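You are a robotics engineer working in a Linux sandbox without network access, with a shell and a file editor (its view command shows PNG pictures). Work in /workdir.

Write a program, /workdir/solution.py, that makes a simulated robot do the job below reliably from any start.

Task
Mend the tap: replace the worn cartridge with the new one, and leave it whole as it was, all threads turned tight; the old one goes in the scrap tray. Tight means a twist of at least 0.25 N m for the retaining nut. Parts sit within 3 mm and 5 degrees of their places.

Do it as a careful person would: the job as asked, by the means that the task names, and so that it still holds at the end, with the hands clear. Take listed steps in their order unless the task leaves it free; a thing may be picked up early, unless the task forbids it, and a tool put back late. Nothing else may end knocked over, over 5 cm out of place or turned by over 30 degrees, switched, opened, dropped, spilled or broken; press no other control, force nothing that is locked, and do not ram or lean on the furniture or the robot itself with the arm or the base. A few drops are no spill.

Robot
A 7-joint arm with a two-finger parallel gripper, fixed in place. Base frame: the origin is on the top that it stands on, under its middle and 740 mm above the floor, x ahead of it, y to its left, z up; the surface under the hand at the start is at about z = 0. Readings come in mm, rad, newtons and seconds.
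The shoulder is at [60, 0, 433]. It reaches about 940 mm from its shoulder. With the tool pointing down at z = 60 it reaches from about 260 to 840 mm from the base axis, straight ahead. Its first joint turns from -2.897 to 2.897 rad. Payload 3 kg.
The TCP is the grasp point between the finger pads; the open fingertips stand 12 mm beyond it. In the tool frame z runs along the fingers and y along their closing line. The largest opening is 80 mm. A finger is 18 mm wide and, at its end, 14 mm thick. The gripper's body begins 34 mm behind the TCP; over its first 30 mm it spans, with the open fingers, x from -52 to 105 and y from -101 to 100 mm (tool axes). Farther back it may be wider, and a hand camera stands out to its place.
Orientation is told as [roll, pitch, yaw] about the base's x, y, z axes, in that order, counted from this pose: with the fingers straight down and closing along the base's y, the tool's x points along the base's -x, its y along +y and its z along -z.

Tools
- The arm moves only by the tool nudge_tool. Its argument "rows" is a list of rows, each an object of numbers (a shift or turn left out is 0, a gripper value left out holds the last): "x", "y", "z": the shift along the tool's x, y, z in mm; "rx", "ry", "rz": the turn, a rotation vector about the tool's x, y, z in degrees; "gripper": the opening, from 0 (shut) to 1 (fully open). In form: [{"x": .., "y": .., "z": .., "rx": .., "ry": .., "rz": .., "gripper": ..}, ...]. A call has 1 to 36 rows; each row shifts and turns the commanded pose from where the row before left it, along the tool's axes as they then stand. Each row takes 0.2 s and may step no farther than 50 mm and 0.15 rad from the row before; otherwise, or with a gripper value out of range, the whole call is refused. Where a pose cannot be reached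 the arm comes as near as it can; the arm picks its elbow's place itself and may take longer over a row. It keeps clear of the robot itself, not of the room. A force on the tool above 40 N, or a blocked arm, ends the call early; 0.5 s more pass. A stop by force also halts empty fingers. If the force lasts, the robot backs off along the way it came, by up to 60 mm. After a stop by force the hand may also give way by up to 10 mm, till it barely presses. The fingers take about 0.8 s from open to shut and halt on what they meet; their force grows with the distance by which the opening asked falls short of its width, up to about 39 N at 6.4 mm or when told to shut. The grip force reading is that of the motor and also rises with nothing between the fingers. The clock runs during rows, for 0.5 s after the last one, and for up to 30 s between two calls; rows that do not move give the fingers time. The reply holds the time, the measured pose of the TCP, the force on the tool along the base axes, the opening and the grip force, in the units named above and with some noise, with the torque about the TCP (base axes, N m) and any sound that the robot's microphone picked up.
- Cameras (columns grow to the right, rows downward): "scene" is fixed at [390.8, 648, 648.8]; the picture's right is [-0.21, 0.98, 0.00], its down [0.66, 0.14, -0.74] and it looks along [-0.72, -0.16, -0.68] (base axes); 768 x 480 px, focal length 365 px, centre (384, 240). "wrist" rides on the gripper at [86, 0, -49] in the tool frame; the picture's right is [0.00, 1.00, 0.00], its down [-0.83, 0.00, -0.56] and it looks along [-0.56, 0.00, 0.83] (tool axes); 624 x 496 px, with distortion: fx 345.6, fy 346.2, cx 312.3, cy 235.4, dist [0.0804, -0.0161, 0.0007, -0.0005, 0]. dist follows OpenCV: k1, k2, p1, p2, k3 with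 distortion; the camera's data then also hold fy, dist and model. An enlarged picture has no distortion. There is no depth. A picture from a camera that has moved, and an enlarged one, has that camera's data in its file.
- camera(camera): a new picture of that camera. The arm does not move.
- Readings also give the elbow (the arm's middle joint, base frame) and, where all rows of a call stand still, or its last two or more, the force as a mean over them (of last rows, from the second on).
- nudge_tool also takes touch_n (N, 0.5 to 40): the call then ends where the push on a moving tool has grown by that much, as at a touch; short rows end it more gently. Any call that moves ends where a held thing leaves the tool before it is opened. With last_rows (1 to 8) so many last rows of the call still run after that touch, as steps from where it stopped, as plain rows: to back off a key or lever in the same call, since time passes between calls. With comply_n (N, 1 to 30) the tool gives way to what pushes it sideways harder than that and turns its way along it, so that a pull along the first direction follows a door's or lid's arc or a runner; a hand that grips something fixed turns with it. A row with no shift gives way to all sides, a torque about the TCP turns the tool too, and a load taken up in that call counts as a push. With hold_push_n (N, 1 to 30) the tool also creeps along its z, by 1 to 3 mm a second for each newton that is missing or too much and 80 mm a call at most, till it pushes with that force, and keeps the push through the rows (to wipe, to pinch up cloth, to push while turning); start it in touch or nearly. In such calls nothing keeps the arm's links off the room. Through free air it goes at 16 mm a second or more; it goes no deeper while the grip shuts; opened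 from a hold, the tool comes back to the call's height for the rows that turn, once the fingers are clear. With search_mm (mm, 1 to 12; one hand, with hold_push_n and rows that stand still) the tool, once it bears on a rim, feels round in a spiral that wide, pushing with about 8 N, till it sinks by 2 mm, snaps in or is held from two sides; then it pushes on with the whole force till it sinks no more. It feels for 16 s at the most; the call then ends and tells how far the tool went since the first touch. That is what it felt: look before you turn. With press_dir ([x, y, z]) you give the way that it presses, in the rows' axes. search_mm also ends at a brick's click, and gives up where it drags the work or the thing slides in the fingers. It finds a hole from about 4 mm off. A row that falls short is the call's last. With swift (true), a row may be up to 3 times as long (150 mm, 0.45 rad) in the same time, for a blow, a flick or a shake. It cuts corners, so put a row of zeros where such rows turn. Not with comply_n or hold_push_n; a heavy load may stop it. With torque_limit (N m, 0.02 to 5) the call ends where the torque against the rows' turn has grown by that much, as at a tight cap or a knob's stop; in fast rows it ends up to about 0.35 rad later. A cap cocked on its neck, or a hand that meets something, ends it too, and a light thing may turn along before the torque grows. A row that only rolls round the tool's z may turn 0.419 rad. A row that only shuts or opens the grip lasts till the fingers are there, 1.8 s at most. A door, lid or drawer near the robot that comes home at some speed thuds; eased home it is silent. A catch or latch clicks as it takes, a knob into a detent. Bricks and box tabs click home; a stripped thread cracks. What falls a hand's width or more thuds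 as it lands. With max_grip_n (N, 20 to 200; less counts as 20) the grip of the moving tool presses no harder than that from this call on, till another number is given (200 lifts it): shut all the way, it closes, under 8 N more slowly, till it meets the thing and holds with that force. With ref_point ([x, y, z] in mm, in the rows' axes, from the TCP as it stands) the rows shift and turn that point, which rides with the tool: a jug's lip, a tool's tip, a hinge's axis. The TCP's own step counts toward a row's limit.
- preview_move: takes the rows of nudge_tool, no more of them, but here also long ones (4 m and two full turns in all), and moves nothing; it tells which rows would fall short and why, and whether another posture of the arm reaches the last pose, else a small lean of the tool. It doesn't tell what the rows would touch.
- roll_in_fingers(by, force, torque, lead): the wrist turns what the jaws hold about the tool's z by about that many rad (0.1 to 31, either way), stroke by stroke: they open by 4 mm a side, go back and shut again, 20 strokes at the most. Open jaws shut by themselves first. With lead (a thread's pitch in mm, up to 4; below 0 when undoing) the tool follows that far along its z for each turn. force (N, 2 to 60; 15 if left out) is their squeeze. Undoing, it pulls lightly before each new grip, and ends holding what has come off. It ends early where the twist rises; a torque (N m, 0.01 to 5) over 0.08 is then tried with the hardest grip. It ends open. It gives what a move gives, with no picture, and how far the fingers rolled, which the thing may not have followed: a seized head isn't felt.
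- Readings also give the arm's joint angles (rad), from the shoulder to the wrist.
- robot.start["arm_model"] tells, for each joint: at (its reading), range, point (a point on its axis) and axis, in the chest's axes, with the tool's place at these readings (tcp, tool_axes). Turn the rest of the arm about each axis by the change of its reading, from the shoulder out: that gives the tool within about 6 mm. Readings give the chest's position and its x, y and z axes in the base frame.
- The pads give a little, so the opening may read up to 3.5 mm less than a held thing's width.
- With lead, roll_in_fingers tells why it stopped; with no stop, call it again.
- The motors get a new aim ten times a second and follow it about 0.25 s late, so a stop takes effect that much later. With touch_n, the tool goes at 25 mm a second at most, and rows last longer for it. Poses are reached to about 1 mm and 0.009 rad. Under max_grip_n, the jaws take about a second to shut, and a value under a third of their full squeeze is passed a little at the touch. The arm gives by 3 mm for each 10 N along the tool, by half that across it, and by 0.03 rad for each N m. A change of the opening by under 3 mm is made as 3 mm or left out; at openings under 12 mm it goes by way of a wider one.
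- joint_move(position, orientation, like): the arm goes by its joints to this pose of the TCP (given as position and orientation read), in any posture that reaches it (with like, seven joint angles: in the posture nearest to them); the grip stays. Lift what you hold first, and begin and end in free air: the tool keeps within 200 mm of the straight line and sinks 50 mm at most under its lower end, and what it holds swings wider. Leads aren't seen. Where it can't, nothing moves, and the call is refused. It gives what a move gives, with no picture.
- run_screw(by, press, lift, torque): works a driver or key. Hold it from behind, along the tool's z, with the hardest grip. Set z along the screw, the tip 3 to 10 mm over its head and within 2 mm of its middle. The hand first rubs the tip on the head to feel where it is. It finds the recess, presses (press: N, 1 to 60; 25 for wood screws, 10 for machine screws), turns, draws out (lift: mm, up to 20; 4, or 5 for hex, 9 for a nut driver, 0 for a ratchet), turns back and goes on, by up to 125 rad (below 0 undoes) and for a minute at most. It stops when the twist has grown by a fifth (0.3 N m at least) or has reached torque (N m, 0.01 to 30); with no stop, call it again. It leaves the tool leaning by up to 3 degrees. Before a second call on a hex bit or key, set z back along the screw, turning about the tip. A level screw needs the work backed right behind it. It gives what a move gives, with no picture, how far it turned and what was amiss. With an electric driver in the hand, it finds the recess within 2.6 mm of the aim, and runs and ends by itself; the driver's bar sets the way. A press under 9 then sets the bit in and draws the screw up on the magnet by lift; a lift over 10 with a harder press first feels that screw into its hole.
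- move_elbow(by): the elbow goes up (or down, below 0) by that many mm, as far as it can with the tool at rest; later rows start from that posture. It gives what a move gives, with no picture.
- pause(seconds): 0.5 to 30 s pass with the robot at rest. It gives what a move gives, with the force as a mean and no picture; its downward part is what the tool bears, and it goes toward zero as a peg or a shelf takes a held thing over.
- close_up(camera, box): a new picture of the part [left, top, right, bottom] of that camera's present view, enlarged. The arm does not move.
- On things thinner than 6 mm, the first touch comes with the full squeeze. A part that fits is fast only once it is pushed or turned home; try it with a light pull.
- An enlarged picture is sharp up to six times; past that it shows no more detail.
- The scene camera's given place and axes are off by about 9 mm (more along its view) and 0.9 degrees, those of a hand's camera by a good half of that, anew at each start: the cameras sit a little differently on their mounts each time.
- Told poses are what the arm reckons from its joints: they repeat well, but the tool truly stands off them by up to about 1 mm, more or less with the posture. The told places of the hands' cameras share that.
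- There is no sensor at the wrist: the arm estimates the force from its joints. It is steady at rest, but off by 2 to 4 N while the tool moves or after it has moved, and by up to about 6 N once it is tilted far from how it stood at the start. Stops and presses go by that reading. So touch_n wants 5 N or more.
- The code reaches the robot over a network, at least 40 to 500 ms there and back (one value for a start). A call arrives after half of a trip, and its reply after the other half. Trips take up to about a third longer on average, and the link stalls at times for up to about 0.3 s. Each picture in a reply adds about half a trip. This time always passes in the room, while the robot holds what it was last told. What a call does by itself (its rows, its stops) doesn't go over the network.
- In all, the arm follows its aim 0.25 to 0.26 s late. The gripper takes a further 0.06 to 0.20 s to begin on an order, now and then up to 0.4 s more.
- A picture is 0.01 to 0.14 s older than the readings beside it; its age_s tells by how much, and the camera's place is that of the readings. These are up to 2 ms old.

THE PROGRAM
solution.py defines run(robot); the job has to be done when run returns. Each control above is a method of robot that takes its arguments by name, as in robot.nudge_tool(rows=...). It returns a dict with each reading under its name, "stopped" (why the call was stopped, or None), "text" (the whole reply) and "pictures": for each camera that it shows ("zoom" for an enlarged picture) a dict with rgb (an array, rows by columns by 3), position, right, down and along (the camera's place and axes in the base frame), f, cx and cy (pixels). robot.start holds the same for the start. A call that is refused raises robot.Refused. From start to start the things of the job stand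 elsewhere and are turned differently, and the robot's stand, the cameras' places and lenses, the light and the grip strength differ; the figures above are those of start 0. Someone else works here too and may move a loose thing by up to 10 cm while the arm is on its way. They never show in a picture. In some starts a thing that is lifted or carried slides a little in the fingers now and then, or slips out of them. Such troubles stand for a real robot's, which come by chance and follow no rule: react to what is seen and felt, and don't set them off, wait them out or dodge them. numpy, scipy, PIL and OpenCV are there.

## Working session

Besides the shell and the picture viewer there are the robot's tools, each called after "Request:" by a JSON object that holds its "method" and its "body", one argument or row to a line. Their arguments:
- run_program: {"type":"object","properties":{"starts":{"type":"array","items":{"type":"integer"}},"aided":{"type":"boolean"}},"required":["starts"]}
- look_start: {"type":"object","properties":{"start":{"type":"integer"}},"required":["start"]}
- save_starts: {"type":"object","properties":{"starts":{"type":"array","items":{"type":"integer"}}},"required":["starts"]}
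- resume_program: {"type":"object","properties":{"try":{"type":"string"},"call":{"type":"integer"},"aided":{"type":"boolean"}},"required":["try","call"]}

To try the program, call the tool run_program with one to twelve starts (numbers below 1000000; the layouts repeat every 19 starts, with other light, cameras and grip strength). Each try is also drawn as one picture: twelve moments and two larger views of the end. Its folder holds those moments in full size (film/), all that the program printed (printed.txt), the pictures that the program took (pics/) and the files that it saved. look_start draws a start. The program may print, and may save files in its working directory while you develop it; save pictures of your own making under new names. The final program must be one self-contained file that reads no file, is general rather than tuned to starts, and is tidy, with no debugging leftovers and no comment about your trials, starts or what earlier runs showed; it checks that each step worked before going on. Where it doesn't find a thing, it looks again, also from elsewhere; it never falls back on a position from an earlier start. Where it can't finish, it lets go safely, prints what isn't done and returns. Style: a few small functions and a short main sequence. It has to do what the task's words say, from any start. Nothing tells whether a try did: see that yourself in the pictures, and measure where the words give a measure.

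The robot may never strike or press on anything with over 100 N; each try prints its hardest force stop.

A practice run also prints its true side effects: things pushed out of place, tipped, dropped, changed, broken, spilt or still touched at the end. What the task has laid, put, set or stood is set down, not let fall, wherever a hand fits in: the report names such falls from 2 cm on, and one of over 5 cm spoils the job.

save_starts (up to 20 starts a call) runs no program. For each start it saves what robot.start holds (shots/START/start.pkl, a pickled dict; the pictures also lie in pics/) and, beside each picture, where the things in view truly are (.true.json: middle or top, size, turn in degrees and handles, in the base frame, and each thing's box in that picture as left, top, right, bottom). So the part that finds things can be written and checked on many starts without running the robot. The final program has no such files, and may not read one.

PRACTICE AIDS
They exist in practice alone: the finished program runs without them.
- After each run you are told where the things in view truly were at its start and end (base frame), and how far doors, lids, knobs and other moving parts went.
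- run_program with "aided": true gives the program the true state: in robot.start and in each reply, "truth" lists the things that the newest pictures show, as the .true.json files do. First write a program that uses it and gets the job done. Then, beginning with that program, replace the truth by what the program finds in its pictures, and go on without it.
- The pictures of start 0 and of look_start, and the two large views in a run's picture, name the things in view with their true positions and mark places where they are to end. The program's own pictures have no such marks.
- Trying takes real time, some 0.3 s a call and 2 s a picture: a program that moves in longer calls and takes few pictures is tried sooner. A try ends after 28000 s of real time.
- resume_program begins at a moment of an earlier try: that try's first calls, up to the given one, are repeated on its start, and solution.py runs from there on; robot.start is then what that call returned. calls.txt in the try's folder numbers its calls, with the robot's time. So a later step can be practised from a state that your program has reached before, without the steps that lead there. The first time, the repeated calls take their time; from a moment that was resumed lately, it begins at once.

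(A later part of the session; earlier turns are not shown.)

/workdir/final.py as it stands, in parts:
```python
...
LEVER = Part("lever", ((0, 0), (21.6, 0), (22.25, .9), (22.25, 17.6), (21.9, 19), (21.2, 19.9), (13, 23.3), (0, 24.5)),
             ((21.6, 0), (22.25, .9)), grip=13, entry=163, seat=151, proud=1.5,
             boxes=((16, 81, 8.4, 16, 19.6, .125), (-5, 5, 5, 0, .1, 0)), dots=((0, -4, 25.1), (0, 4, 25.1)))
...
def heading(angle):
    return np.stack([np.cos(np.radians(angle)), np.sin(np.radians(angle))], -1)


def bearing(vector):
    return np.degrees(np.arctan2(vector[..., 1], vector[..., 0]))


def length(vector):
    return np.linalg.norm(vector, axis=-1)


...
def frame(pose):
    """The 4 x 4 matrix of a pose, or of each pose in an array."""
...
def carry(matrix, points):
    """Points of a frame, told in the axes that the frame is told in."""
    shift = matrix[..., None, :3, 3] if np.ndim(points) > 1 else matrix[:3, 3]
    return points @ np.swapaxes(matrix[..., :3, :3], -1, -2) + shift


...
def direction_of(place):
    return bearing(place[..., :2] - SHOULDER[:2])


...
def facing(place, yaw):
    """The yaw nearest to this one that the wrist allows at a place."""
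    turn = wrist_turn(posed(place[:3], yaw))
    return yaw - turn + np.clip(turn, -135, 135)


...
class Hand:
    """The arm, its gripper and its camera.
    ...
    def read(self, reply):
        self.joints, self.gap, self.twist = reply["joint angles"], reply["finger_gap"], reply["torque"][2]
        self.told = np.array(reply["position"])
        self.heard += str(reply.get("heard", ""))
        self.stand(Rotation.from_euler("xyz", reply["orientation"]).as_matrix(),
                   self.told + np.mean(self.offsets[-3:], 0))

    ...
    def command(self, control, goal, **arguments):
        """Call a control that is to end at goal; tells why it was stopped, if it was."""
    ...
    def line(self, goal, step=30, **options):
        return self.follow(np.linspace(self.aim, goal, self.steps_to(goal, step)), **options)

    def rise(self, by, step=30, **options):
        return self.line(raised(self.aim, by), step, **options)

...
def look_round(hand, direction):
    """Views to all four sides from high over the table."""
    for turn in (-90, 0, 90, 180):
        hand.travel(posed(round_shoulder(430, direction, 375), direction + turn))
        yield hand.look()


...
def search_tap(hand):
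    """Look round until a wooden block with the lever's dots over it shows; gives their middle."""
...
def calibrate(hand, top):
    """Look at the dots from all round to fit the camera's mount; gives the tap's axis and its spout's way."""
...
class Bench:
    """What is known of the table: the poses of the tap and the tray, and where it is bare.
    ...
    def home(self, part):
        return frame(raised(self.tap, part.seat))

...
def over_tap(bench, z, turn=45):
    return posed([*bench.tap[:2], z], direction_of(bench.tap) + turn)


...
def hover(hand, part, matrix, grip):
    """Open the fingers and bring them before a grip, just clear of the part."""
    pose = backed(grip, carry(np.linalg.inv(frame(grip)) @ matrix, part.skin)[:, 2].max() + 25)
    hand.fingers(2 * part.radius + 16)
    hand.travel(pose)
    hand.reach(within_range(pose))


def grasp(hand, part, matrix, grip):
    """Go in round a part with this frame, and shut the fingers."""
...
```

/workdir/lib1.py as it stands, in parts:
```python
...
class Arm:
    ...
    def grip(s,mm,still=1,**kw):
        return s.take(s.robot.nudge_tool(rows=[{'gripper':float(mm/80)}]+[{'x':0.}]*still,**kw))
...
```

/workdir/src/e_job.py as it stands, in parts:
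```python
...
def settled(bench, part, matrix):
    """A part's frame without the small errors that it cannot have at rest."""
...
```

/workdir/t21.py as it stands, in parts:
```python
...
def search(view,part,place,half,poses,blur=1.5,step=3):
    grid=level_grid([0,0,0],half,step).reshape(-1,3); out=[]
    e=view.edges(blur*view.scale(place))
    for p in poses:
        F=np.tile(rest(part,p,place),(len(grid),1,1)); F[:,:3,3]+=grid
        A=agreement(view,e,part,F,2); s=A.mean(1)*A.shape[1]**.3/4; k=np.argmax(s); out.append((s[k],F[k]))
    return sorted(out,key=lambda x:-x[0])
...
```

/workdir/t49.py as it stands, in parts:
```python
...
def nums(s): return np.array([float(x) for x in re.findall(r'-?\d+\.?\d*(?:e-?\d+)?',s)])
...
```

Request:
{"method": "run_program", "body": {
  "starts": [312,313,314,315,316,317,318,319,320,321,322,323]
}}

```text
start 312: the program ran to its end; ended at 681 s after 395 calls; force stops 0; side effects: none; picture: runs/060_start312/film.png
truly, at the start (base frame, mm): new cartridge middle [534.0, -346.0, 37.0], turned -114.0 degrees; cover dome middle [410.0, -264.0, 126.0], turned 0.0 degrees; mixer lever middle [410.0, -294.0, 167.0], turned 0.0 degrees; scrap tray top [534.0, -151.0, 4.0], turned 121.0 degrees; tap leaflet middle [481.0, 86.0, 133.0], turned -2.0 degrees; scrap tray middle [534.0, -151.0, 14.0], turned 121.0 degrees
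truly, at the end (base frame, mm): cover dome middle [410.0, -264.0, 126.0], turned 0.0 degrees; mixer lever middle [410.0, -294.0, 167.0], turned 1.0 degrees; worn cartridge middle [535.0, -152.0, 41.0], turned 7.0 degrees; scrap tray top [534.0, -151.0, 4.0], turned 121.0 degrees; scrap tray middle [534.0, -151.0, 14.0], turned 121.0 degrees; tap leaflet middle [481.0, 86.0, 133.0], turned -2.0 degrees

start 313: the program ran to its end; ended at 716 s after 456 calls; force stops 0; side effects: none; picture: runs/060_start313/film.png
truly, at the start (base frame, mm): new cartridge middle [689.0, 513.0, 37.0], turned 20.0 degrees; cover dome middle [370.0, 209.0, 126.0], turned 45.0 degrees; mixer lever middle [392.0, 188.0, 167.0], turned 45.0 degrees; scrap tray top [440.0, 451.0, 4.0], turned -107.0 degrees; tap leaflet middle [131.0, 475.0, 133.0], turned 45.0 degrees
truly, at the end (base frame, mm): cover dome middle [370.0, 209.0, 126.0], turned 45.0 degrees; mixer lever middle [392.0, 189.0, 167.0], turned 47.0 degrees; worn cartridge middle [438.0, 451.0, 41.0], turned -34.0 degrees; scrap tray top [440.0, 451.0, 4.0], turned -107.0 degrees; scrap tray middle [440.0, 451.0, 14.0], turned -107.0 degrees; tap leaflet middle [131.0, 475.0, 133.0], turned 45.0 degrees
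Trying again, as the new cartridge does not lie right in the fingers.

start 314: the program ran to its end; ended at 826 s after 437 calls; force stops 2, the hardest at 40 N; side effects: none; picture: runs/060_start314/film.png
truly, at the start (base frame, mm): new cartridge middle [293.0, -473.0, 37.0], turned 16.0 degrees; cover dome middle [209.0, -300.0, 126.0], turned -45.0 degrees; mixer lever middle [188.0, -321.0, 167.0], turned -45.0 degrees; scrap tray top [475.0, -407.0, 4.0], turned -129.0 degrees; tap leaflet middle [474.0, -109.0, 133.0], turned -50.0 degrees
truly, at the end (base frame, mm): cover dome middle [209.0, -300.0, 126.0], turned -45.0 degrees; mixer lever middle [187.0, -320.0, 167.0], turned -47.0 degrees; worn cartridge middle [476.0, -407.0, 41.0], turned -56.0 degrees; scrap tray top [475.0, -407.0, 4.0], turned -129.0 degrees; tap leaflet middle [474.0, -109.0, 133.0], turned -50.0 degrees; scrap tray middle [475.0, -407.0, 14.0], turned -129.0 degrees
Trying again, as a part slipped out of the fingers.

start 315: the program ran to its end; ended at 715 s after 432 calls; force stops 1, the hardest at 40 N; side effects: none; picture: runs/060_start315/film.png
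truly, at the start (base frame, mm): new cartridge middle [556.0, 563.0, 37.0], turned -137.0 degrees; cover dome middle [335.0, 245.0, 126.0], turned 45.0 degrees; mixer lever middle [356.0, 224.0, 167.0], turned 45.0 degrees; scrap tray top [457.0, 439.0, 4.0], turned 57.0 degrees; tap leaflet middle [175.0, 545.0, 133.0], turned 46.0 degrees
truly, at the end (base frame, mm): cover dome middle [335.0, 245.0, 126.0], turned 46.0 degrees; mixer lever middle [357.0, 224.0, 167.0], turned 45.0 degrees; worn cartridge middle [459.0, 441.0, 41.0], turned 94.0 degrees; scrap tray top [457.0, 439.0, 4.0], turned 57.0 degrees; scrap tray middle [457.0, 439.0, 14.0], turned 57.0 degrees; tap leaflet middle [175.0, 545.0, 133.0], turned 46.0 degrees
Trying again, as the lever does not show where it was.

start 316: the program ran to its end; ended at 730 s after 397 calls; force stops 1, the hardest at 40 N; side effects: none; picture: runs/060_start316/film.png
truly, at the start (base frame, mm): new cartridge middle [659.0, 259.0, 37.0], turned -52.0 degrees; cover dome middle [406.0, 103.0, 126.0], turned 45.0 degrees; mixer lever middle [427.0, 82.0, 167.0], turned 45.0 degrees; scrap tray top [409.0, 283.0, 4.0], turned 11.0 degrees
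truly, at the end (base frame, mm): cover dome middle [406.0, 103.0, 126.0], turned 45.0 degrees; mixer lever middle [428.0, 83.0, 167.0], turned 47.0 degrees; worn cartridge middle [410.0, 283.0, 41.0], turned 74.0 degrees; scrap tray top [409.0, 283.0, 4.0], turned 11.0 degrees; scrap tray middle [409.0, 283.0, 14.0], turned 11.0 degrees

start 317: the program ran to its end; ended at 879 s after 500 calls; force stops 1, the hardest at 40 N; side effects: none; picture: runs/060_start317/film.png
truly, at the start (base frame, mm): new cartridge middle [592.0, 601.0, 37.0], turned -127.0 degrees; cover dome middle [335.0, 245.0, 126.0], turned 45.0 degrees; mixer lever middle [356.0, 224.0, 167.0], turned 45.0 degrees; scrap tray top [526.0, 399.0, 4.0], turned -99.0 degrees
truly, at the end (base frame, mm): cover dome middle [335.0, 245.0, 126.0], turned 45.0 degrees; mixer lever middle [356.0, 224.0, 167.0], turned 45.0 degrees; worn cartridge middle [525.0, 399.0, 41.0], turned -38.0 degrees; scrap tray top [526.0, 399.0, 4.0], turned -99.0 degrees; tap leaflet middle [206.0, 518.0, 133.0], turned 45.0 degrees; scrap tray middle [526.0, 399.0, 14.0], turned -99.0 degrees
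Trying again, as the new cartridge does not lie right in the fingers.
Trying again, as a part slipped out of the fingers.
Trying again, as the retaining nut does not show where it was.

start 318: the program ran to its end; ended at 682 s after 398 calls; force stops 0; side effects: none; picture: runs/060_start318/film.png
truly, at the start (base frame, mm): new cartridge middle [377.0, 404.0, 37.0], turned -35.0 degrees; cover dome middle [370.0, 139.0, 126.0], turned 45.0 degrees; mixer lever middle [392.0, 117.0, 167.0], turned 45.0 degrees; scrap tray top [539.0, 234.0, 4.0], turned -68.0 degrees; tap leaflet middle [216.0, 466.0, 133.0], turned 45.0 degrees; scrap tray middle [539.0, 234.0, 14.0], turned -68.0 degrees
truly, at the end (base frame, mm): cover dome middle [370.0, 139.0, 126.0], turned 45.0 degrees; mixer lever middle [392.0, 117.0, 167.0], turned 44.0 degrees; worn cartridge middle [539.0, 233.0, 41.0], turned -10.0 degrees; scrap tray top [539.0, 234.0, 4.0], turned -68.0 degrees; scrap tray middle [539.0, 234.0, 14.0], turned -68.0 degrees; tap leaflet middle [216.0, 466.0, 133.0], turned 45.0 degrees

start 319: the program ran to its end; ended at 1235 s after 700 calls; force stops 0; side effects: none; picture: runs/060_start319/film.png
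truly, at the start (base frame, mm): new cartridge middle [48.0, 361.0, 37.0], turned -103.0 degrees; cover dome middle [301.0, 604.0, 126.0], turned -135.0 degrees; mixer lever middle [280.0, 625.0, 167.0], turned -135.0 degrees; scrap tray top [197.0, 444.0, 4.0], turned 145.0 degrees
truly, at the end (base frame, mm): cover dome middle [301.0, 604.0, 126.0], turned -134.0 degrees; mixer lever middle [280.0, 625.0, 167.0], turned -135.0 degrees; worn cartridge middle [197.0, 446.0, 41.0], turned 157.0 degrees; scrap tray top [197.0, 444.0, 4.0], turned 145.0 degrees; scrap tray middle [197.0, 444.0, 14.0], turned 145.0 degrees; tap leaflet middle [479.0, 269.0, 133.0], turned -139.0 degrees
Trying again, as a part slipped out of the fingers.
Trying again, as a part slipped out of the fingers.
Trying again, as a part slipped out of the fingers.
Trying again, as the lever does not lie right in the fingers.
Trying again, as the lever does not lie right in the fingers.
Trying again, as the hand met something by the lever.
Trying again, as the hand met something by the lever.
Trying again, as the lever does not show where it was.
Trying again, as the lever does not lie right in the fingers.
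Trying again, as the lever does not lie right in the fingers.

start 320: the program ran to its end; ended at 1507 s after 686 calls; force stops 0; side effects: none; picture: runs/060_start320/film.png
truly, at the start (base frame, mm): new cartridge middle [812.0, -105.0, 37.0], turned -30.0 degrees; cover dome middle [410.0, -114.0, 126.0], turned 0.0 degrees; mixer lever middle [410.0, -144.0, 167.0], turned 0.0 degrees; scrap tray top [621.0, -20.0, 4.0], turned -154.0 degrees
truly, at the end (base frame, mm): cover dome middle [410.0, -114.0, 126.0], turned -1.0 degrees; mixer lever middle [409.0, -144.0, 167.0], turned -2.0 degrees; worn cartridge middle [624.0, -19.0, 41.0], turned 78.0 degrees; scrap tray top [622.0, -20.0, 4.0], turned -154.0 degrees; scrap tray middle [622.0, -20.0, 14.0], turned -154.0 degrees
Trying again, as a part slipped out of the fingers.
Trying again, as a part slipped out of the fingers.
Trying again, as the new cartridge does not lie right in the fingers.
Trying again, as a part slipped out of the fingers.
Trying again, as the retaining nut does not lie right in the fingers.
Trying again, as the lever does not lie right in the fingers.
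Trying again, as the lever does not lie right in the fingers.

start 321: the program ran to its end; ended at 781 s after 408 calls; force stops 0; side effects: none; picture: runs/060_start321/film.png
truly, at the start (base frame, mm): new cartridge middle [270.0, 493.0, 37.0], turned -136.0 degrees; cover dome middle [214.0, 360.0, 126.0], turned 90.0 degrees; mixer lever middle [244.0, 360.0, 167.0], turned 90.0 degrees; scrap tray top [116.0, 509.0, 4.0], turned 76.0 degrees; tap leaflet middle [-128.0, 434.0, 133.0], turned 90.0 degrees; scrap tray middle [116.0, 509.0, 14.0], turned 76.0 degrees
truly, at the end (base frame, mm): cover dome middle [214.0, 360.0, 126.0], turned 90.0 degrees; mixer lever middle [244.0, 361.0, 167.0], turned 92.0 degrees; worn cartridge middle [118.0, 511.0, 41.0], turned 128.0 degrees; scrap tray top [116.0, 509.0, 4.0], turned 77.0 degrees; scrap tray middle [116.0, 509.0, 14.0], turned 77.0 degrees; tap leaflet middle [-128.0, 434.0, 133.0], turned 90.0 degrees

start 322: the program ran to its end; ended at 644 s after 385 calls; force stops 0; side effects: none; picture: runs/060_start322/film.png
truly, at the start (base frame, mm): new cartridge middle [237.0, 260.0, 37.0], turned -41.0 degrees; cover dome middle [372.0, 533.0, 126.0], turned -135.0 degrees; mixer lever middle [351.0, 554.0, 167.0], turned -135.0 degrees; scrap tray top [373.0, 360.0, 4.0], turned -79.0 degrees; scrap tray middle [373.0, 360.0, 14.0], turned -79.0 degrees
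truly, at the end (base frame, mm): cover dome middle [372.0, 533.0, 126.0], turned -135.0 degrees; mixer lever middle [351.0, 554.0, 167.0], turned -135.0 degrees; worn cartridge middle [374.0, 363.0, 41.0], turned 120.0 degrees; scrap tray top [373.0, 360.0, 4.0], turned -79.0 degrees; scrap tray middle [373.0, 360.0, 14.0], turned -79.0 degrees

start 323: the program ran to its end; ended at 1323 s after 618 calls; force stops 0; side effects: none; picture: runs/060_start323/film.png
truly, at the start (base frame, mm): new cartridge middle [-4.0, 545.0, 37.0], turned 126.0 degrees; cover dome middle [114.0, 360.0, 126.0], turned 90.0 degrees; mixer lever middle [144.0, 360.0, 167.0], turned 90.0 degrees; scrap tray top [80.0, 736.0, 4.0], turned -31.0 degrees
truly, at the end (base frame, mm): cover dome middle [114.0, 360.0, 126.0], turned 90.0 degrees; mixer lever middle [144.0, 360.0, 167.0], turned 90.0 degrees; worn cartridge middle [73.0, 728.0, 41.0], turned 24.0 degrees; scrap tray top [80.0, 736.0, 4.0], turned -31.0 degrees
Trying again, as a part slipped out of the fingers.
Trying again, as a part slipped out of the fingers.
Trying again, as a part slipped out of the fingers.
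Trying again, as a part slipped out of the fingers.
Trying again, as the lever does not lie right in the fingers.
Trying again, as the lever does not lie right in the fingers.
```

View /workdir/runs/060_start319/film.png

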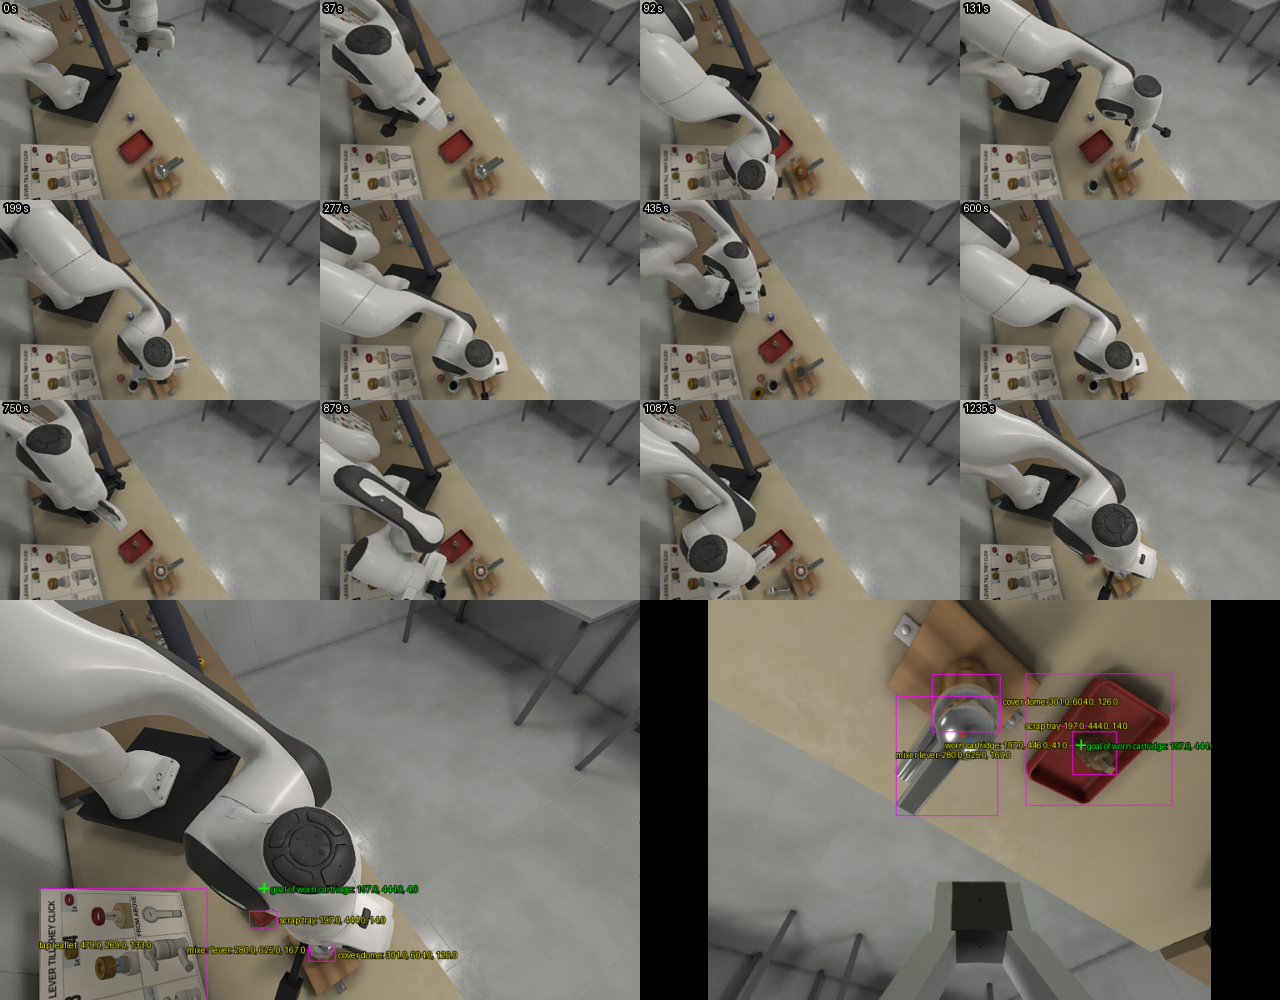

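```bash
cd /workdir; ls runs/060_start319 | head; ls runs/060_start319/pics | wc -l; tail -n +380 runs/060_start319/calls.txt | cut -c1-120 | head -5; cat t58.py | head -30
```

```text
calls.txt
film
film.png
pics
printed.txt
solution.py
348
380 638.2 s nudge_tool
381 639.0 s nudge_tool
382 639.0 s close_up
383 640.5 s nudge_tool
384 641.5 s nudge_tool
import json,sys
from t49 import *
np.set_printoptions(precision=2,suppress=True,linewidth=200)
def pic(run,n):
    P=json.load(open(f'runs/{run}/pics/{n:03d}_zoom.json')); P['rgb']=cv2.imread(f'runs/{run}/pics/{n:03d}_zoom.png')[...,::-1]; return P
def mount_of(run,ns,top):
    S=[]; top=np.r_[top,DOT_HEIGHT]
    for n in ns:
        v=View(pic(run,n),np.zeros(6)); d=find_dots(v,top,28)
        if d is not None: S.append((v,v.project(d))); top,sp=d.mean(0),bearing(d[1]-d[0])-90
    def misses(g):
        dots=carry(frame(posed([*g[6:8],LEVER.seat],g[8])),np.array(LEVER.dots))
        return np.ravel([(v.remount(g[:6]).project(dots)-s)/v.scale(top) for v,s in S])
    return least_squares(misses,np.r_[np.zeros(6),top[:2],sp],loss='soft_l1',f_scale=.3).x
def centre(v,z=20):
    r=v.axes[2]+((np.array(v.rgb.shape[1::-1])/2-v.centre)/v.f)@v.axes[:2]; return v.eye+r*(z-v.eye[2])/r[2]
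if __name__=='__main__':
    run='048_start302'; g=mount_of(run,(14,16,18,21,23,26,28,30,33),[214,360]); print(g); m=g[:6]
    for ns,k in (((323,326,331),337),((344,347,352),359),((384,387,391),398),((404,407,410),416)):
        V=[View(pic(run,n),m) for n in ns]; place=centre(V[1])*[1,1,0]; span=range(-30,31,3)
        s,M=recognise(V,NUT,place,lattice(span,span,(1,9,31))); M2=settled(NUT,M)
        print(ns,s,pose_of(M),tilt(M),fit([View(pic(run,k),m)],NUT,M2,frame(posed(M2[:3,3])),[3,3,0,0,0,0])[0])
        U=frame(posed(np.r_[carry(M,np.array([0,0,14]))[:2],0])); s,U=fit(V,NUT,U,U@along(14),[3,3,3,0,9,9]); print('   upright',s,pose_of(U))
```

```bash
cd /workdir; ls pics tmp/*.png | head -40; ls runs | head -30 | tr '\n' ' '; ls runs/001*/pics 2>/dev/null | head -30 | tr '\n' ' '
```

```text
tmp/a.png
tmp/b.png
tmp/m_scene0.png
tmp/m_scene1.png
tmp/m_wrist0.png
tmp/m_wrist1.png

pics:
002_start0 003_start0 004_start0 005_start0 006_start0 007_start0 008_start0 009_start0 010_start0 011_start0 012_start0 013_start0 014_start0 015_start0 016_start0 017_start0 018_start1 018_start10 018_start13 018_start15 018_start17 018_start18 018_start2 018_start3 018_start5 018_start6 018_start7 018_start9 019_start0 019_start11 
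```

```bash
cd /workdir; ls runs/002_start0 runs/002_start0/pics runs/003_start0/pics | head -70 | tr '\n' ' '; python3 - <<'E'
import glob,cv2,numpy as np
fs=sorted(glob.glob('runs/002_start0/pics/*.png'))[:12]
ims=[cv2.resize(cv2.imread(f),(400,300),interpolation=cv2.INTER_AREA) for f in fs]
for im,f in zip(ims,fs): cv2.putText(im,f.split('/')[-1],(4,14),0,.5,(0,255,255),1)
while len(ims)%4: ims.append(ims[0]*0)
cv2.imwrite('tmp/a.png',np.vstack([np.hstack(ims[i:i+4]) for i in range(0,len(ims),4)]))
E
```

```text
runs/002_start0: calls.txt film film.png pics printed.txt solution.py z0.png z1.png z2.png z3.png z4.png z5.png z6.png  runs/002_start0/pics: 000_scene.json 000_scene.png 000_wrist.json 000_wrist.png 001_zoom.json 001_zoom.png 002_zoom.json 002_zoom.png 003_zoom.json 003_zoom.png 004_zoom.json 004_zoom.png 005_zoom.json 005_zoom.png 006_zoom.json 006_zoom.png 007_zoom.json 007_zoom.png  runs/003_start0/pics: 000_scene.json 000_scene.png 000_wrist.json 000_wrist.png 020_zoom.json 020_zoom.png 024_zoom.json 024_zoom.png 027_zoom.json 027_zoom.png 028_wrist.json 028_wrist.png 
```

View /workdir/tmp/a.png

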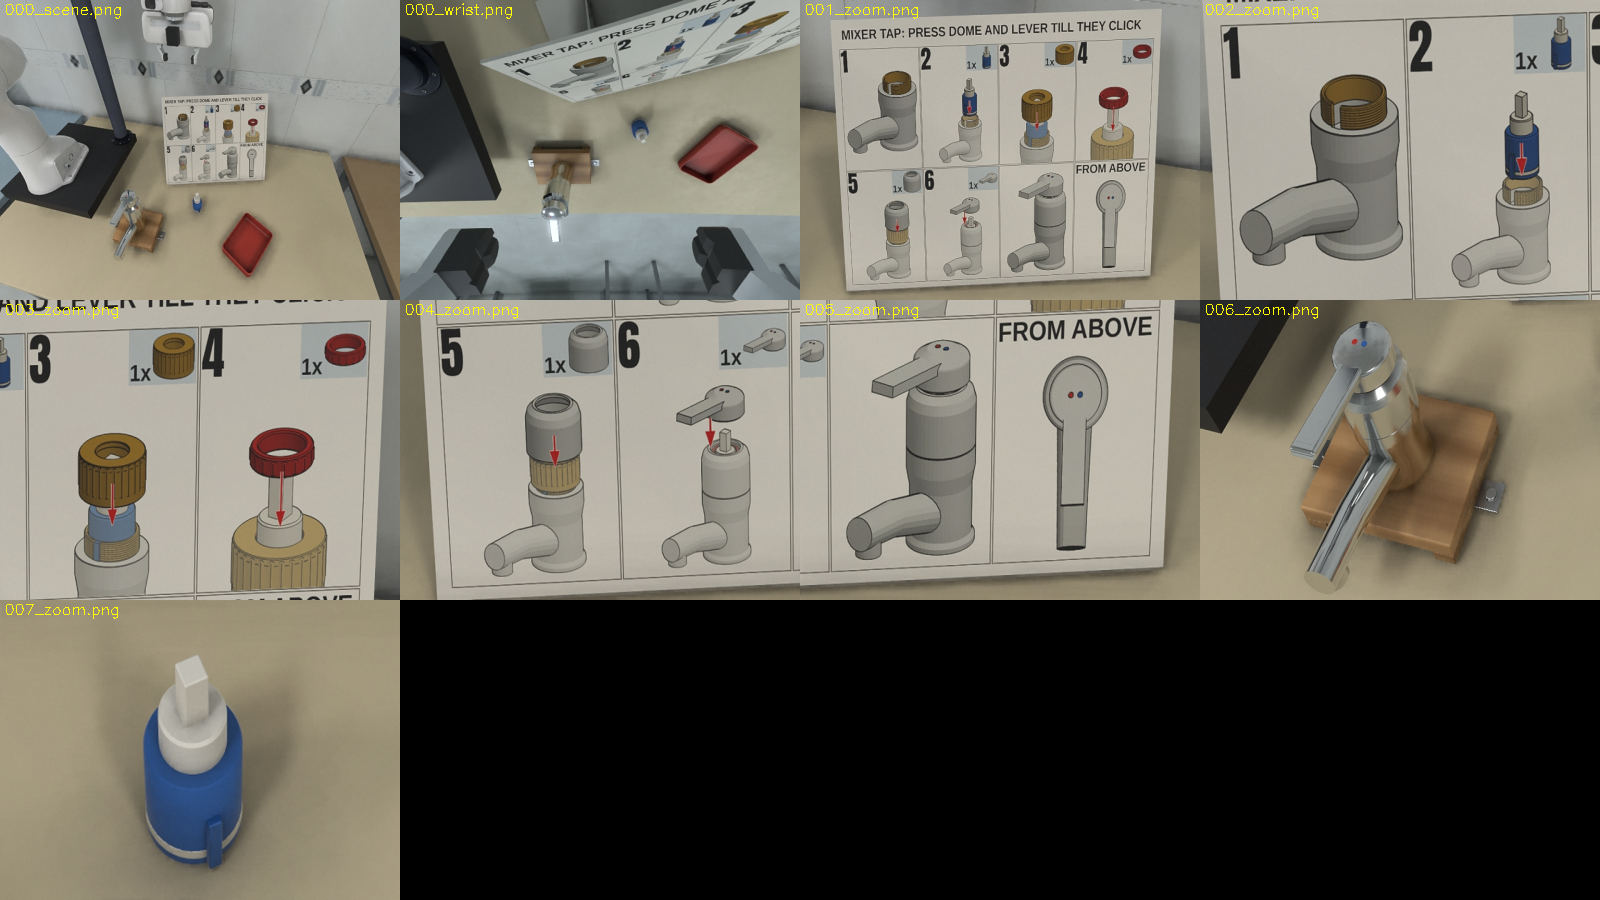

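Request:
{"method": "run_program", "body": {
  "starts": [324,325,326,327,328,329,330,331,332,333,334,335]
}}

```text
start 324: the program ran to its end; ended at 799 s after 406 calls; force stops 1, the hardest at 40 N; side effects: none; picture: runs/061_start324/film.png
truly, at the start (base frame, mm): new cartridge middle [629.0, 501.0, 37.0], turned -31.0 degrees; cover dome middle [406.0, 174.0, 126.0], turned 45.0 degrees; mixer lever middle [427.0, 153.0, 167.0], turned 45.0 degrees; scrap tray top [585.0, 315.0, 4.0], turned -97.0 degrees
truly, at the end (base frame, mm): cover dome middle [406.0, 174.0, 126.0], turned 45.0 degrees; mixer lever middle [427.0, 153.0, 167.0], turned 45.0 degrees; worn cartridge middle [584.0, 314.0, 41.0], turned -27.0 degrees; scrap tray top [585.0, 315.0, 4.0], turned -97.0 degrees; scrap tray middle [585.0, 315.0, 14.0], turned -97.0 degrees; tap leaflet middle [199.0, 409.0, 133.0], turned 28.0 degrees
Trying again, as the lever does not show where it was.

start 325: the program ran to its end; ended at 631 s after 397 calls; force stops 0; side effects: none; picture: runs/061_start325/film.png
truly, at the start (base frame, mm): new cartridge middle [668.0, -182.0, 37.0], turned -41.0 degrees; cover dome middle [360.0, -264.0, 126.0], turned 0.0 degrees; mixer lever middle [360.0, -294.0, 167.0], turned 0.0 degrees; scrap tray top [529.0, -261.0, 4.0], turned -114.0 degrees; tap leaflet middle [471.0, 104.0, 133.0], turned 2.0 degrees; scrap tray middle [529.0, -261.0, 14.0], turned -114.0 degrees
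truly, at the end (base frame, mm): cover dome middle [360.0, -264.0, 126.0], turned 0.0 degrees; mixer lever middle [360.0, -294.0, 167.0], turned 0.0 degrees; worn cartridge middle [530.0, -262.0, 41.0], turned -33.0 degrees; scrap tray top [529.0, -261.0, 4.0], turned -114.0 degrees; scrap tray middle [529.0, -261.0, 14.0], turned -114.0 degrees; tap leaflet middle [471.0, 104.0, 133.0], turned 2.0 degrees

start 326: the program ran to its end; ended at 530 s after 256 calls; force stops 0; side effects: tap lever on the floor; picture: runs/061_start326/film.png
truly, at the start (base frame, mm): new cartridge middle [280.0, 224.0, 37.0], turned -50.0 degrees; cover dome middle [443.0, 462.0, 126.0], turned -135.0 degrees; mixer lever middle [421.0, 484.0, 167.0], turned -135.0 degrees; scrap tray top [436.0, 302.0, 4.0], turned -154.0 degrees; tap leaflet middle [512.0, 46.0, 133.0], turned -143.0 degrees; scrap tray middle [436.0, 302.0, 14.0], turned -154.0 degrees
truly, at the end (base frame, mm): new cartridge middle [280.0, 224.0, 37.0], turned -50.0 degrees; limiter ring middle [443.0, 462.0, 140.0], turned -135.0 degrees; retaining nut middle [443.0, 462.0, 122.0], turned -135.0 degrees; cover dome middle [443.0, 462.0, 126.0], turned -135.0 degrees; worn cartridge middle [442.0, 463.0, 129.0], turned -135.0 degrees; scrap tray top [436.0, 302.0, 4.0], turned -154.0 degrees; scrap tray middle [436.0, 302.0, 14.0], turned -154.0 degrees; tap leaflet middle [512.0, 46.0, 133.0], turned -143.0 degrees
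Trying again, as a part slipped out of the fingers.
Stopped, as the lever was not found. Not done: park the lever, park the dome, park the limiter ring, park the retaining nut, scrap the worn cartridge, refit the new cartridge, refit the retaining nut, refit the limiter ring, refit the dome, refit the lever

start 327: the program ran to its end; ended at 820 s after 424 calls; force stops 0; side effects: none; picture: runs/061_start327/film.png
truly, at the start (base frame, mm): new cartridge middle [685.0, -54.0, 37.0], turned 170.0 degrees; cover dome middle [410.0, -164.0, 126.0], turned 0.0 degrees; mixer lever middle [410.0, -194.0, 167.0], turned 0.0 degrees; scrap tray top [535.0, -66.0, 4.0], turned 123.0 degrees
truly, at the end (base frame, mm): cover dome middle [410.0, -164.0, 126.0], turned -179.0 degrees; mixer lever middle [411.0, -194.0, 167.0], turned 2.0 degrees; worn cartridge middle [536.0, -67.0, 41.0], turned 2.0 degrees; scrap tray top [535.0, -66.0, 4.0], turned 123.0 degrees; scrap tray middle [535.0, -66.0, 14.0], turned 123.0 degrees; tap leaflet middle [520.0, 184.0, 133.0], turned 4.0 degrees
Trying again, as a part slipped out of the fingers.

start 328: the program ran to its end; ended at 636 s after 396 calls; force stops 0; side effects: none; picture: runs/061_start328/film.png
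truly, at the start (base frame, mm): new cartridge middle [663.0, -261.0, 37.0], turned -60.0 degrees; cover dome middle [410.0, -214.0, 126.0], turned 0.0 degrees; mixer lever middle [410.0, -244.0, 167.0], turned 0.0 degrees; scrap tray top [604.0, -131.0, 4.0], turned -18.0 degrees
truly, at the end (base frame, mm): cover dome middle [410.0, -214.0, 126.0], turned 0.0 degrees; mixer lever middle [409.0, -244.0, 167.0], turned -1.0 degrees; worn cartridge middle [606.0, -132.0, 41.0], turned 47.0 degrees; scrap tray top [604.0, -131.0, 4.0], turned -18.0 degrees; scrap tray middle [604.0, -131.0, 14.0], turned -18.0 degrees; tap leaflet middle [540.0, 125.0, 133.0], turned -4.0 degrees

start 329: the program ran to its end; ended at 676 s after 410 calls; force stops 0; side effects: none; picture: runs/061_start329/film.png
truly, at the start (base frame, mm): new cartridge middle [347.0, 372.0, 37.0], turned 140.0 degrees; cover dome middle [335.0, 174.0, 126.0], turned 45.0 degrees; mixer lever middle [356.0, 153.0, 167.0], turned 45.0 degrees; scrap tray top [469.0, 302.0, 4.0], turned -158.0 degrees; scrap tray middle [469.0, 302.0, 14.0], turned -158.0 degrees; tap leaflet middle [167.0, 477.0, 133.0], turned 52.0 degrees
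truly, at the end (base frame, mm): cover dome middle [335.0, 174.0, 126.0], turned 45.0 degrees; mixer lever middle [357.0, 153.0, 167.0], turned 47.0 degrees; worn cartridge middle [473.0, 302.0, 41.0], turned 73.0 degrees; scrap tray top [469.0, 302.0, 4.0], turned -158.0 degrees; scrap tray middle [469.0, 302.0, 14.0], turned -158.0 degrees; tap leaflet middle [167.0, 477.0, 133.0], turned 52.0 degrees

start 330: the program ran to its end; ended at 679 s after 419 calls; force stops 2, the hardest at 40 N; side effects: none; picture: runs/061_start330/film.png
truly, at the start (base frame, mm): new cartridge middle [288.0, 201.0, 37.0], turned -16.0 degrees; cover dome middle [370.0, 139.0, 126.0], turned 45.0 degrees; mixer lever middle [392.0, 117.0, 167.0], turned 45.0 degrees; scrap tray top [450.0, 287.0, 4.0], turned -35.0 degrees; scrap tray middle [450.0, 287.0, 14.0], turned -35.0 degrees; tap leaflet middle [339.0, 488.0, 133.0], turned 46.0 degrees
truly, at the end (base frame, mm): cover dome middle [370.0, 139.0, 126.0], turned 45.0 degrees; mixer lever middle [392.0, 117.0, 167.0], turned 44.0 degrees; worn cartridge middle [450.0, 286.0, 41.0], turned 20.0 degrees; scrap tray top [450.0, 287.0, 4.0], turned -35.0 degrees; scrap tray middle [450.0, 287.0, 14.0], turned -35.0 degrees; tap leaflet middle [339.0, 488.0, 133.0], turned 46.0 degrees
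Trying again, as a part slipped out of the fingers.

start 331: the program ran to its end; ended at 616 s after 389 calls; force stops 1, the hardest at 40 N; side effects: none; picture: runs/061_start331/film.png
truly, at the start (base frame, mm): new cartridge middle [534.0, -346.0, 37.0], turned -114.0 degrees; cover dome middle [410.0, -264.0, 126.0], turned 0.0 degrees; mixer lever middle [410.0, -294.0, 167.0], turned 0.0 degrees; scrap tray top [534.0, -151.0, 4.0], turned 121.0 degrees; tap leaflet middle [481.0, 86.0, 133.0], turned -2.0 degrees; scrap tray middle [534.0, -151.0, 14.0], turned 121.0 degrees
truly, at the end (base frame, mm): cover dome middle [410.0, -264.0, 126.0], turned -5.0 degrees; mixer lever middle [410.0, -294.0, 167.0], turned 0.0 degrees; worn cartridge middle [534.0, -153.0, 41.0], turned 7.0 degrees; scrap tray top [534.0, -151.0, 4.0], turned 121.0 degrees; scrap tray middle [534.0, -151.0, 14.0], turned 121.0 degrees; tap leaflet middle [481.0, 86.0, 133.0], turned -2.0 degrees

start 332: the program ran to its end; ended at 733 s after 423 calls; force stops 1, the hardest at 40 N; side effects: none; picture: runs/061_start332/film.png
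truly, at the start (base frame, mm): new cartridge middle [689.0, 513.0, 37.0], turned 20.0 degrees; cover dome middle [370.0, 209.0, 126.0], turned 45.0 degrees; mixer lever middle [392.0, 188.0, 167.0], turned 45.0 degrees; scrap tray top [440.0, 451.0, 4.0], turned -107.0 degrees; tap leaflet middle [131.0, 475.0, 133.0], turned 45.0 degrees; scrap tray middle [440.0, 451.0, 14.0], turned -107.0 degrees
truly, at the end (base frame, mm): cover dome middle [370.0, 209.0, 126.0], turned 45.0 degrees; mixer lever middle [391.0, 188.0, 167.0], turned 44.0 degrees; worn cartridge middle [439.0, 450.0, 41.0], turned -34.0 degrees; scrap tray top [440.0, 451.0, 4.0], turned -107.0 degrees; scrap tray middle [440.0, 451.0, 14.0], turned -107.0 degrees; tap leaflet middle [131.0, 475.0, 133.0], turned 45.0 degrees
Trying again, as the new cartridge does not lie right in the fingers.

start 333: the program ran to its end; ended at 628 s after 399 calls; force stops 0; side effects: none; picture: runs/061_start333/film.png
truly, at the start (base frame, mm): new cartridge middle [293.0, -473.0, 37.0], turned 16.0 degrees; cover dome middle [209.0, -300.0, 126.0], turned -45.0 degrees; mixer lever middle [188.0, -321.0, 167.0], turned -45.0 degrees; scrap tray top [475.0, -407.0, 4.0], turned -129.0 degrees; tap leaflet middle [474.0, -109.0, 133.0], turned -50.0 degrees; scrap tray middle [475.0, -407.0, 14.0], turned -129.0 degrees
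truly, at the end (base frame, mm): cover dome middle [209.0, -300.0, 126.0], turned -45.0 degrees; mixer lever middle [188.0, -321.0, 167.0], turned -45.0 degrees; worn cartridge middle [476.0, -407.0, 41.0], turned -55.0 degrees; scrap tray top [475.0, -407.0, 4.0], turned -129.0 degrees; tap leaflet middle [474.0, -109.0, 133.0], turned -50.0 degrees; scrap tray middle [475.0, -407.0, 14.0], turned -129.0 degrees

start 334: the program ran to its end; ended at 715 s after 403 calls; force stops 1, the hardest at 40 N; side effects: none; picture: runs/061_start334/film.png
truly, at the start (base frame, mm): new cartridge middle [556.0, 563.0, 37.0], turned -137.0 degrees; cover dome middle [335.0, 245.0, 126.0], turned 45.0 degrees; mixer lever middle [356.0, 224.0, 167.0], turned 45.0 degrees; scrap tray top [457.0, 439.0, 4.0], turned 57.0 degrees
truly, at the end (base frame, mm): cover dome middle [335.0, 245.0, 126.0], turned 44.0 degrees; mixer lever middle [356.0, 224.0, 167.0], turned 45.0 degrees; worn cartridge middle [459.0, 440.0, 41.0], turned 94.0 degrees; scrap tray top [457.0, 439.0, 4.0], turned 57.0 degrees; scrap tray middle [457.0, 439.0, 14.0], turned 57.0 degrees; tap leaflet middle [175.0, 545.0, 133.0], turned 46.0 degrees

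start 335: the program ran to its end; ended at 625 s after 388 calls; force stops 1, the hardest at 40 N; side effects: none; picture: runs/061_start335/film.png
truly, at the start (base frame, mm): new cartridge middle [659.0, 259.0, 37.0], turned -52.0 degrees; cover dome middle [406.0, 103.0, 126.0], turned 45.0 degrees; mixer lever middle [427.0, 82.0, 167.0], turned 45.0 degrees; scrap tray top [409.0, 283.0, 4.0], turned 11.0 degrees; tap leaflet middle [305.0, 522.0, 133.0], turned 45.0 degrees; scrap tray middle [409.0, 283.0, 14.0], turned 11.0 degrees
truly, at the end (base frame, mm): cover dome middle [406.0, 103.0, 126.0], turned 45.0 degrees; mixer lever middle [427.0, 82.0, 167.0], turned 46.0 degrees; worn cartridge middle [411.0, 283.0, 41.0], turned 74.0 degrees; scrap tray top [409.0, 283.0, 4.0], turned 11.0 degrees; scrap tray middle [409.0, 283.0, 14.0], turned 11.0 degrees
```

```bash
cd /workdir; sed -n 30,62p runs/061_start326/calls.txt | tr '\n' ';'; ls runs/061_start326/pics | grep png | head -40 | tr '\n' ' '
```

```text
30 38.1 s nudge_tool;31 38.2 s close_up;32 41.5 s nudge_tool;33 41.6 s close_up;34 44.7 s nudge_tool;35 44.8 s close_up;36 47.9 s nudge_tool;37 48.0 s close_up;38 49.6 s nudge_tool;39 57.4 s nudge_tool;40 58.2 s nudge_tool;41 59.0 s nudge_tool;42 61.2 s nudge_tool;43 62.0 s nudge_tool;44 63.9 s nudge_tool;45 65.7 s nudge_tool;46 66.5 s nudge_tool;47 66.7 s close_up;48 69.3 s preview_move;49 69.5 s preview_move;50 69.6 s preview_move;51 70.2 s nudge_tool;52 71.2 s nudge_tool;53 72.4 s nudge_tool;54 73.6 s nudge_tool;55 76.0 s nudge_tool;56 76.1 s close_up;57 76.3 s close_up;58 79.0 s nudge_tool;59 79.1 s close_up;60 79.3 s close_up;61 82.0 s nudge_tool;62 82.1 s close_up;000_scene.png 000_wrist.png 002_zoom.png 003_zoom.png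 004_zoom.png 005_zoom.png 008_zoom.png 009_zoom.png 010_zoom.png 012_zoom.png 015_zoom.png 017_zoom.png 020_zoom.png 022_zoom.png 025_zoom.png 027_zoom.png 029_zoom.png 032_zoom.png 037_zoom.png 039_zoom.png 042_zoom.png 044_zoom.png 056_zoom.png 067_zoom.png 068_zoom.png 070_zoom.png 071_zoom.png 074_zoom.png 075_zoom.png 078_zoom.png 080_zoom.png 083_zoom.png 085_zoom.png 089_zoom.png 090_zoom.png 092_zoom.png 093_zoom.png 097_zoom.png 098_zoom.png 102_zoom.png 
```

View /workdir/runs/061_start326/film.png

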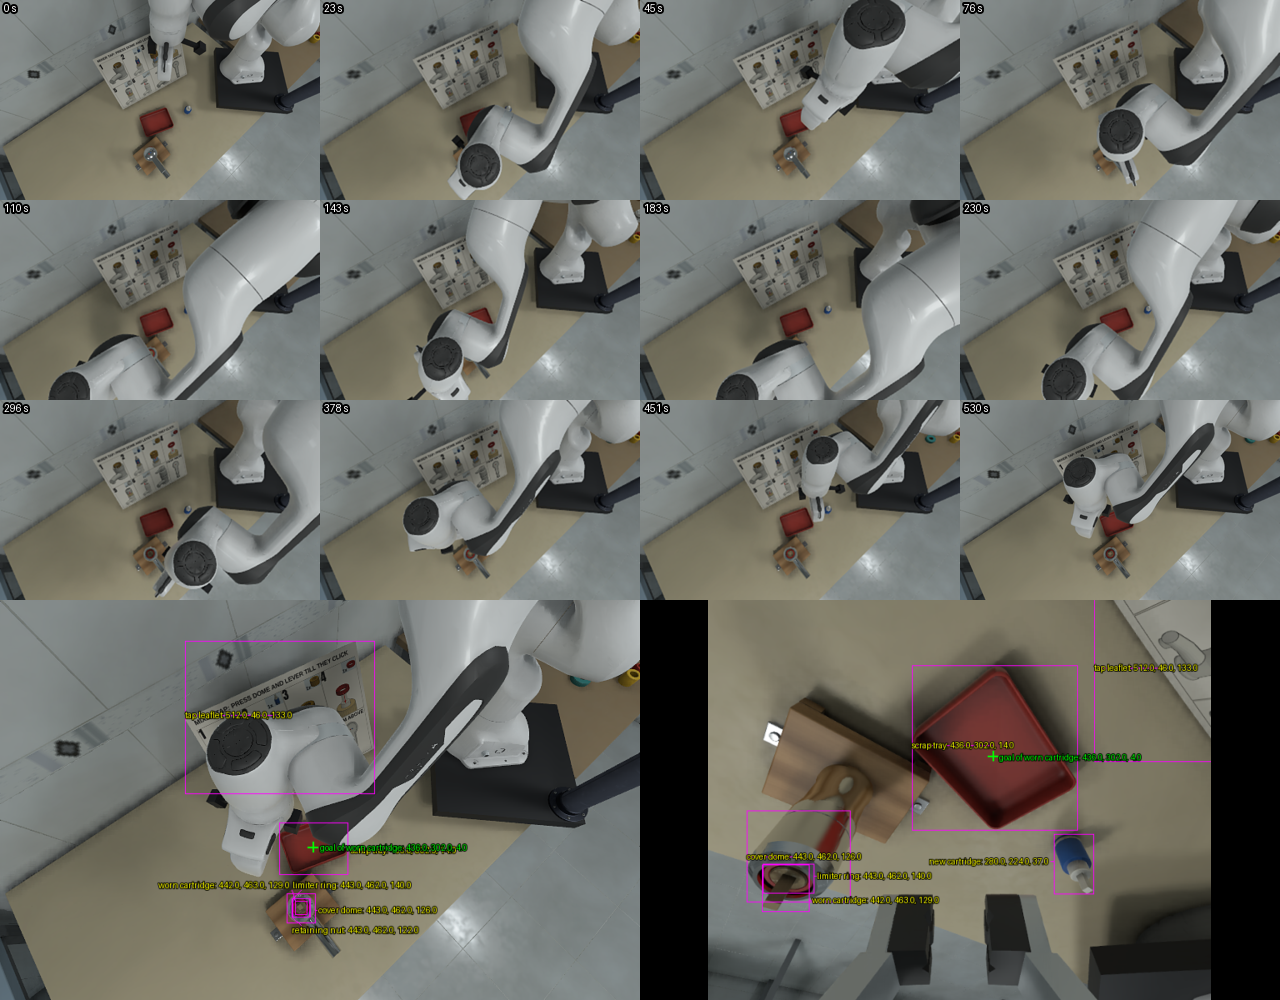

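```bash
cd /workdir; cat > t74.py <<'E'
from t49 import *
import glob
np.set_printoptions(precision=0,suppress=True,linewidth=200)
rows=[]
for f in sorted(glob.glob('runs/0[2345]*/log.txt')):
    run=f.split('/')[1]; L=open(f).read().split('\n'); tap=None; part=None
    for i,l in enumerate(L):
        m=re.search(r'calibrate = (\[.*?\])',l)
        if m:
            tap=nums(m[1])
            if len(tap)<6: tap=None
        m=re.search(r'> (take_off|pick_up)\(([a-z ]+)',l)
        if m: part=m[2]
        if tap is not None and 'Trying again, as a part slipped' in l:
            inj='INJECT' in ''.join(L[i-3:i]); mv=[x for x in L[max(i-40,0):i] if ' nudge_' in x]
            P=[nums(re.search(r'(\[[^\]]*\]) F',x)[1]) for x in mv[-3:]]
            T=np.linalg.inv(frame(tap)); p=carry(T,P[-1][:3]); q=carry(T,P[-2-inj][:3]); land=None
            key=part.split()[-1]
            for x in L[i:i+400]:
                mm=re.search(r'\| '+key+r' (\[.*?\]) y(-?\d+) t(\d+)',x)
                if mm: land=(carry(T,nums(mm[1])),int(mm[3])); break
                if 'pick_up' in x: break
            if land is None:
                for x in L[i:i+900]:
                    mm=re.search(r'< settled.* = M(\[.*?\])',x) or re.search(r'< fit\(\(pic\d+\), [a-z ]+, M(\[.*?\])',x)
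                    if mm: land=(carry(T,nums(mm[1])[:3]),-1); break
            rows.append((part,length(p[:2]),run,inj,q,p,land))
for r in sorted(rows,key=lambda r:r[:2]):
    if r[0]=='lever' and r[1]<130: print(r[2],'inj' if r[3] else 'nat','from',r[4],'stop',r[5],'land',r[6])
import collections
print(collections.Counter((r[0],r[1]<90) for r in rows if not r[3]))
E
python3 t74.py
```

```text
050_start264 inj from [ 35. 226. 194.] stop [  0.   1. 194.] land (array([200.,  85.,  15.]), 0)
050_start258 inj from [ -0.  -1. 195.] stop [ -2.   1. 195.] land (array([97., 96., 15.]), 0)
037_start14 inj from [-106.  291.  194.] stop [ -0.   3. 194.] land (array([78., 43., 18.]), 90)
037_start15 inj from [ -0.   1. 194.] stop [ -9.  -4. 194.] land (array([ 22.,   2., 182.]), 0)
050_start262 inj from [  1.   0. 194.] stop [-31. -24. 194.] land (array([-185.,    3.,   15.]), 0)
050_start260 inj from [ -0.  -1. 194.] stop [-24.  58. 194.] land (array([  5., 259.,  21.]), 2)
050_start261 inj from [-137.   72.  194.] stop [-70.  47. 194.] land (array([-191.,   50.,   12.]), 176)
036_start13 inj from [ -1.  -1. 194.] stop [-39.  86. 195.] land (array([-27., 163.,  18.]), 90)
031_start80 nat from [ -1.   1. 194.] stop [-104.  -22.  194.] land (array([-122.,  -93.,   15.]), 0)
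037_start10 inj from [  1.  -1. 195.] stop [-62. 103. 194.] land (array([-75., 146.,  12.]), 176)
036_start9 inj from [  0.   0. 194.] stop [ 24. 119. 194.] land (array([ 56., 130.,  15.]), 0)
031_start72 nat from [-127.  -17.  194.] stop [-127.  -15.   94.] land (array([-111.,  101.,   12.]), 176)
050_start264 inj from [ -1.   1. 194.] stop [ 18. 128. 195.] land (array([-34., 167.,  24.]), 10)
Counter({('lever', np.False_): 15, ('retaining nut', np.False_): 9, ('limiter ring', np.False_): 6, ('new cartridge', np.False_): 6, ('worn cartridge', np.True_): 5, ('dome', np.False_): 4, ('worn cartridge', np.False_): 3, ('new cartridge', np.True_): 1})
```

```bash
cd /workdir; cat > exp62.py <<'E'


def run(robot):
    rng = np.random.default_rng()
    hand = Hand(robot); b = Bench.__new__(Bench); b.hand = hand; b.tap = calibrate(hand, search_tap(hand)); b.places = {LEVER: b.home(LEVER)}
    matrix = b.places[LEVER]; grip = over_tap(b, matrix[2, 3] + LEVER.grip); grip[3] = facing(grip, bearing(-matrix[:2, 0]))
    hover(hand, LEVER, matrix, grip); grasp(hand, LEVER, matrix, grip); hand.rise(14, 2.5)
    h, way, d = VARIANT(rng)
    hand.rise(h + LEVER.grip - hand.aim[2])
    hand.line(hand.aim + np.r_[d * heading(b.tap[3] + way), 0, 0, 0, 0], 5)
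    hand.load = None
    hand.command(robot.nudge_tool, hand.aim, rows=[{"gripper": (hand.gap + 10) / 80}] + [{"x": 0}] * 8)
    found = None
    hand.rise(100)
    for view in look_round(hand, direction_of(b.tap)):
        for t in robot.camera(camera="wrist").get("truth") or []:
            if "lever" in t["name"] and "centre" in t: found = carry(np.linalg.inv(frame(b.tap)), np.array(t["centre"])).round().tolist(), t["tilt"]
        if found: break
    print("RESULT", h, way, round(d), found)
E
(cat final.py exp62.py; echo 'VARIANT = lambda rng: (181, rng.choice([-100, 100]), rng.uniform(0, 25))') > solution.py; python3 -m py_compile solution.py
```

```text
(no output)
```

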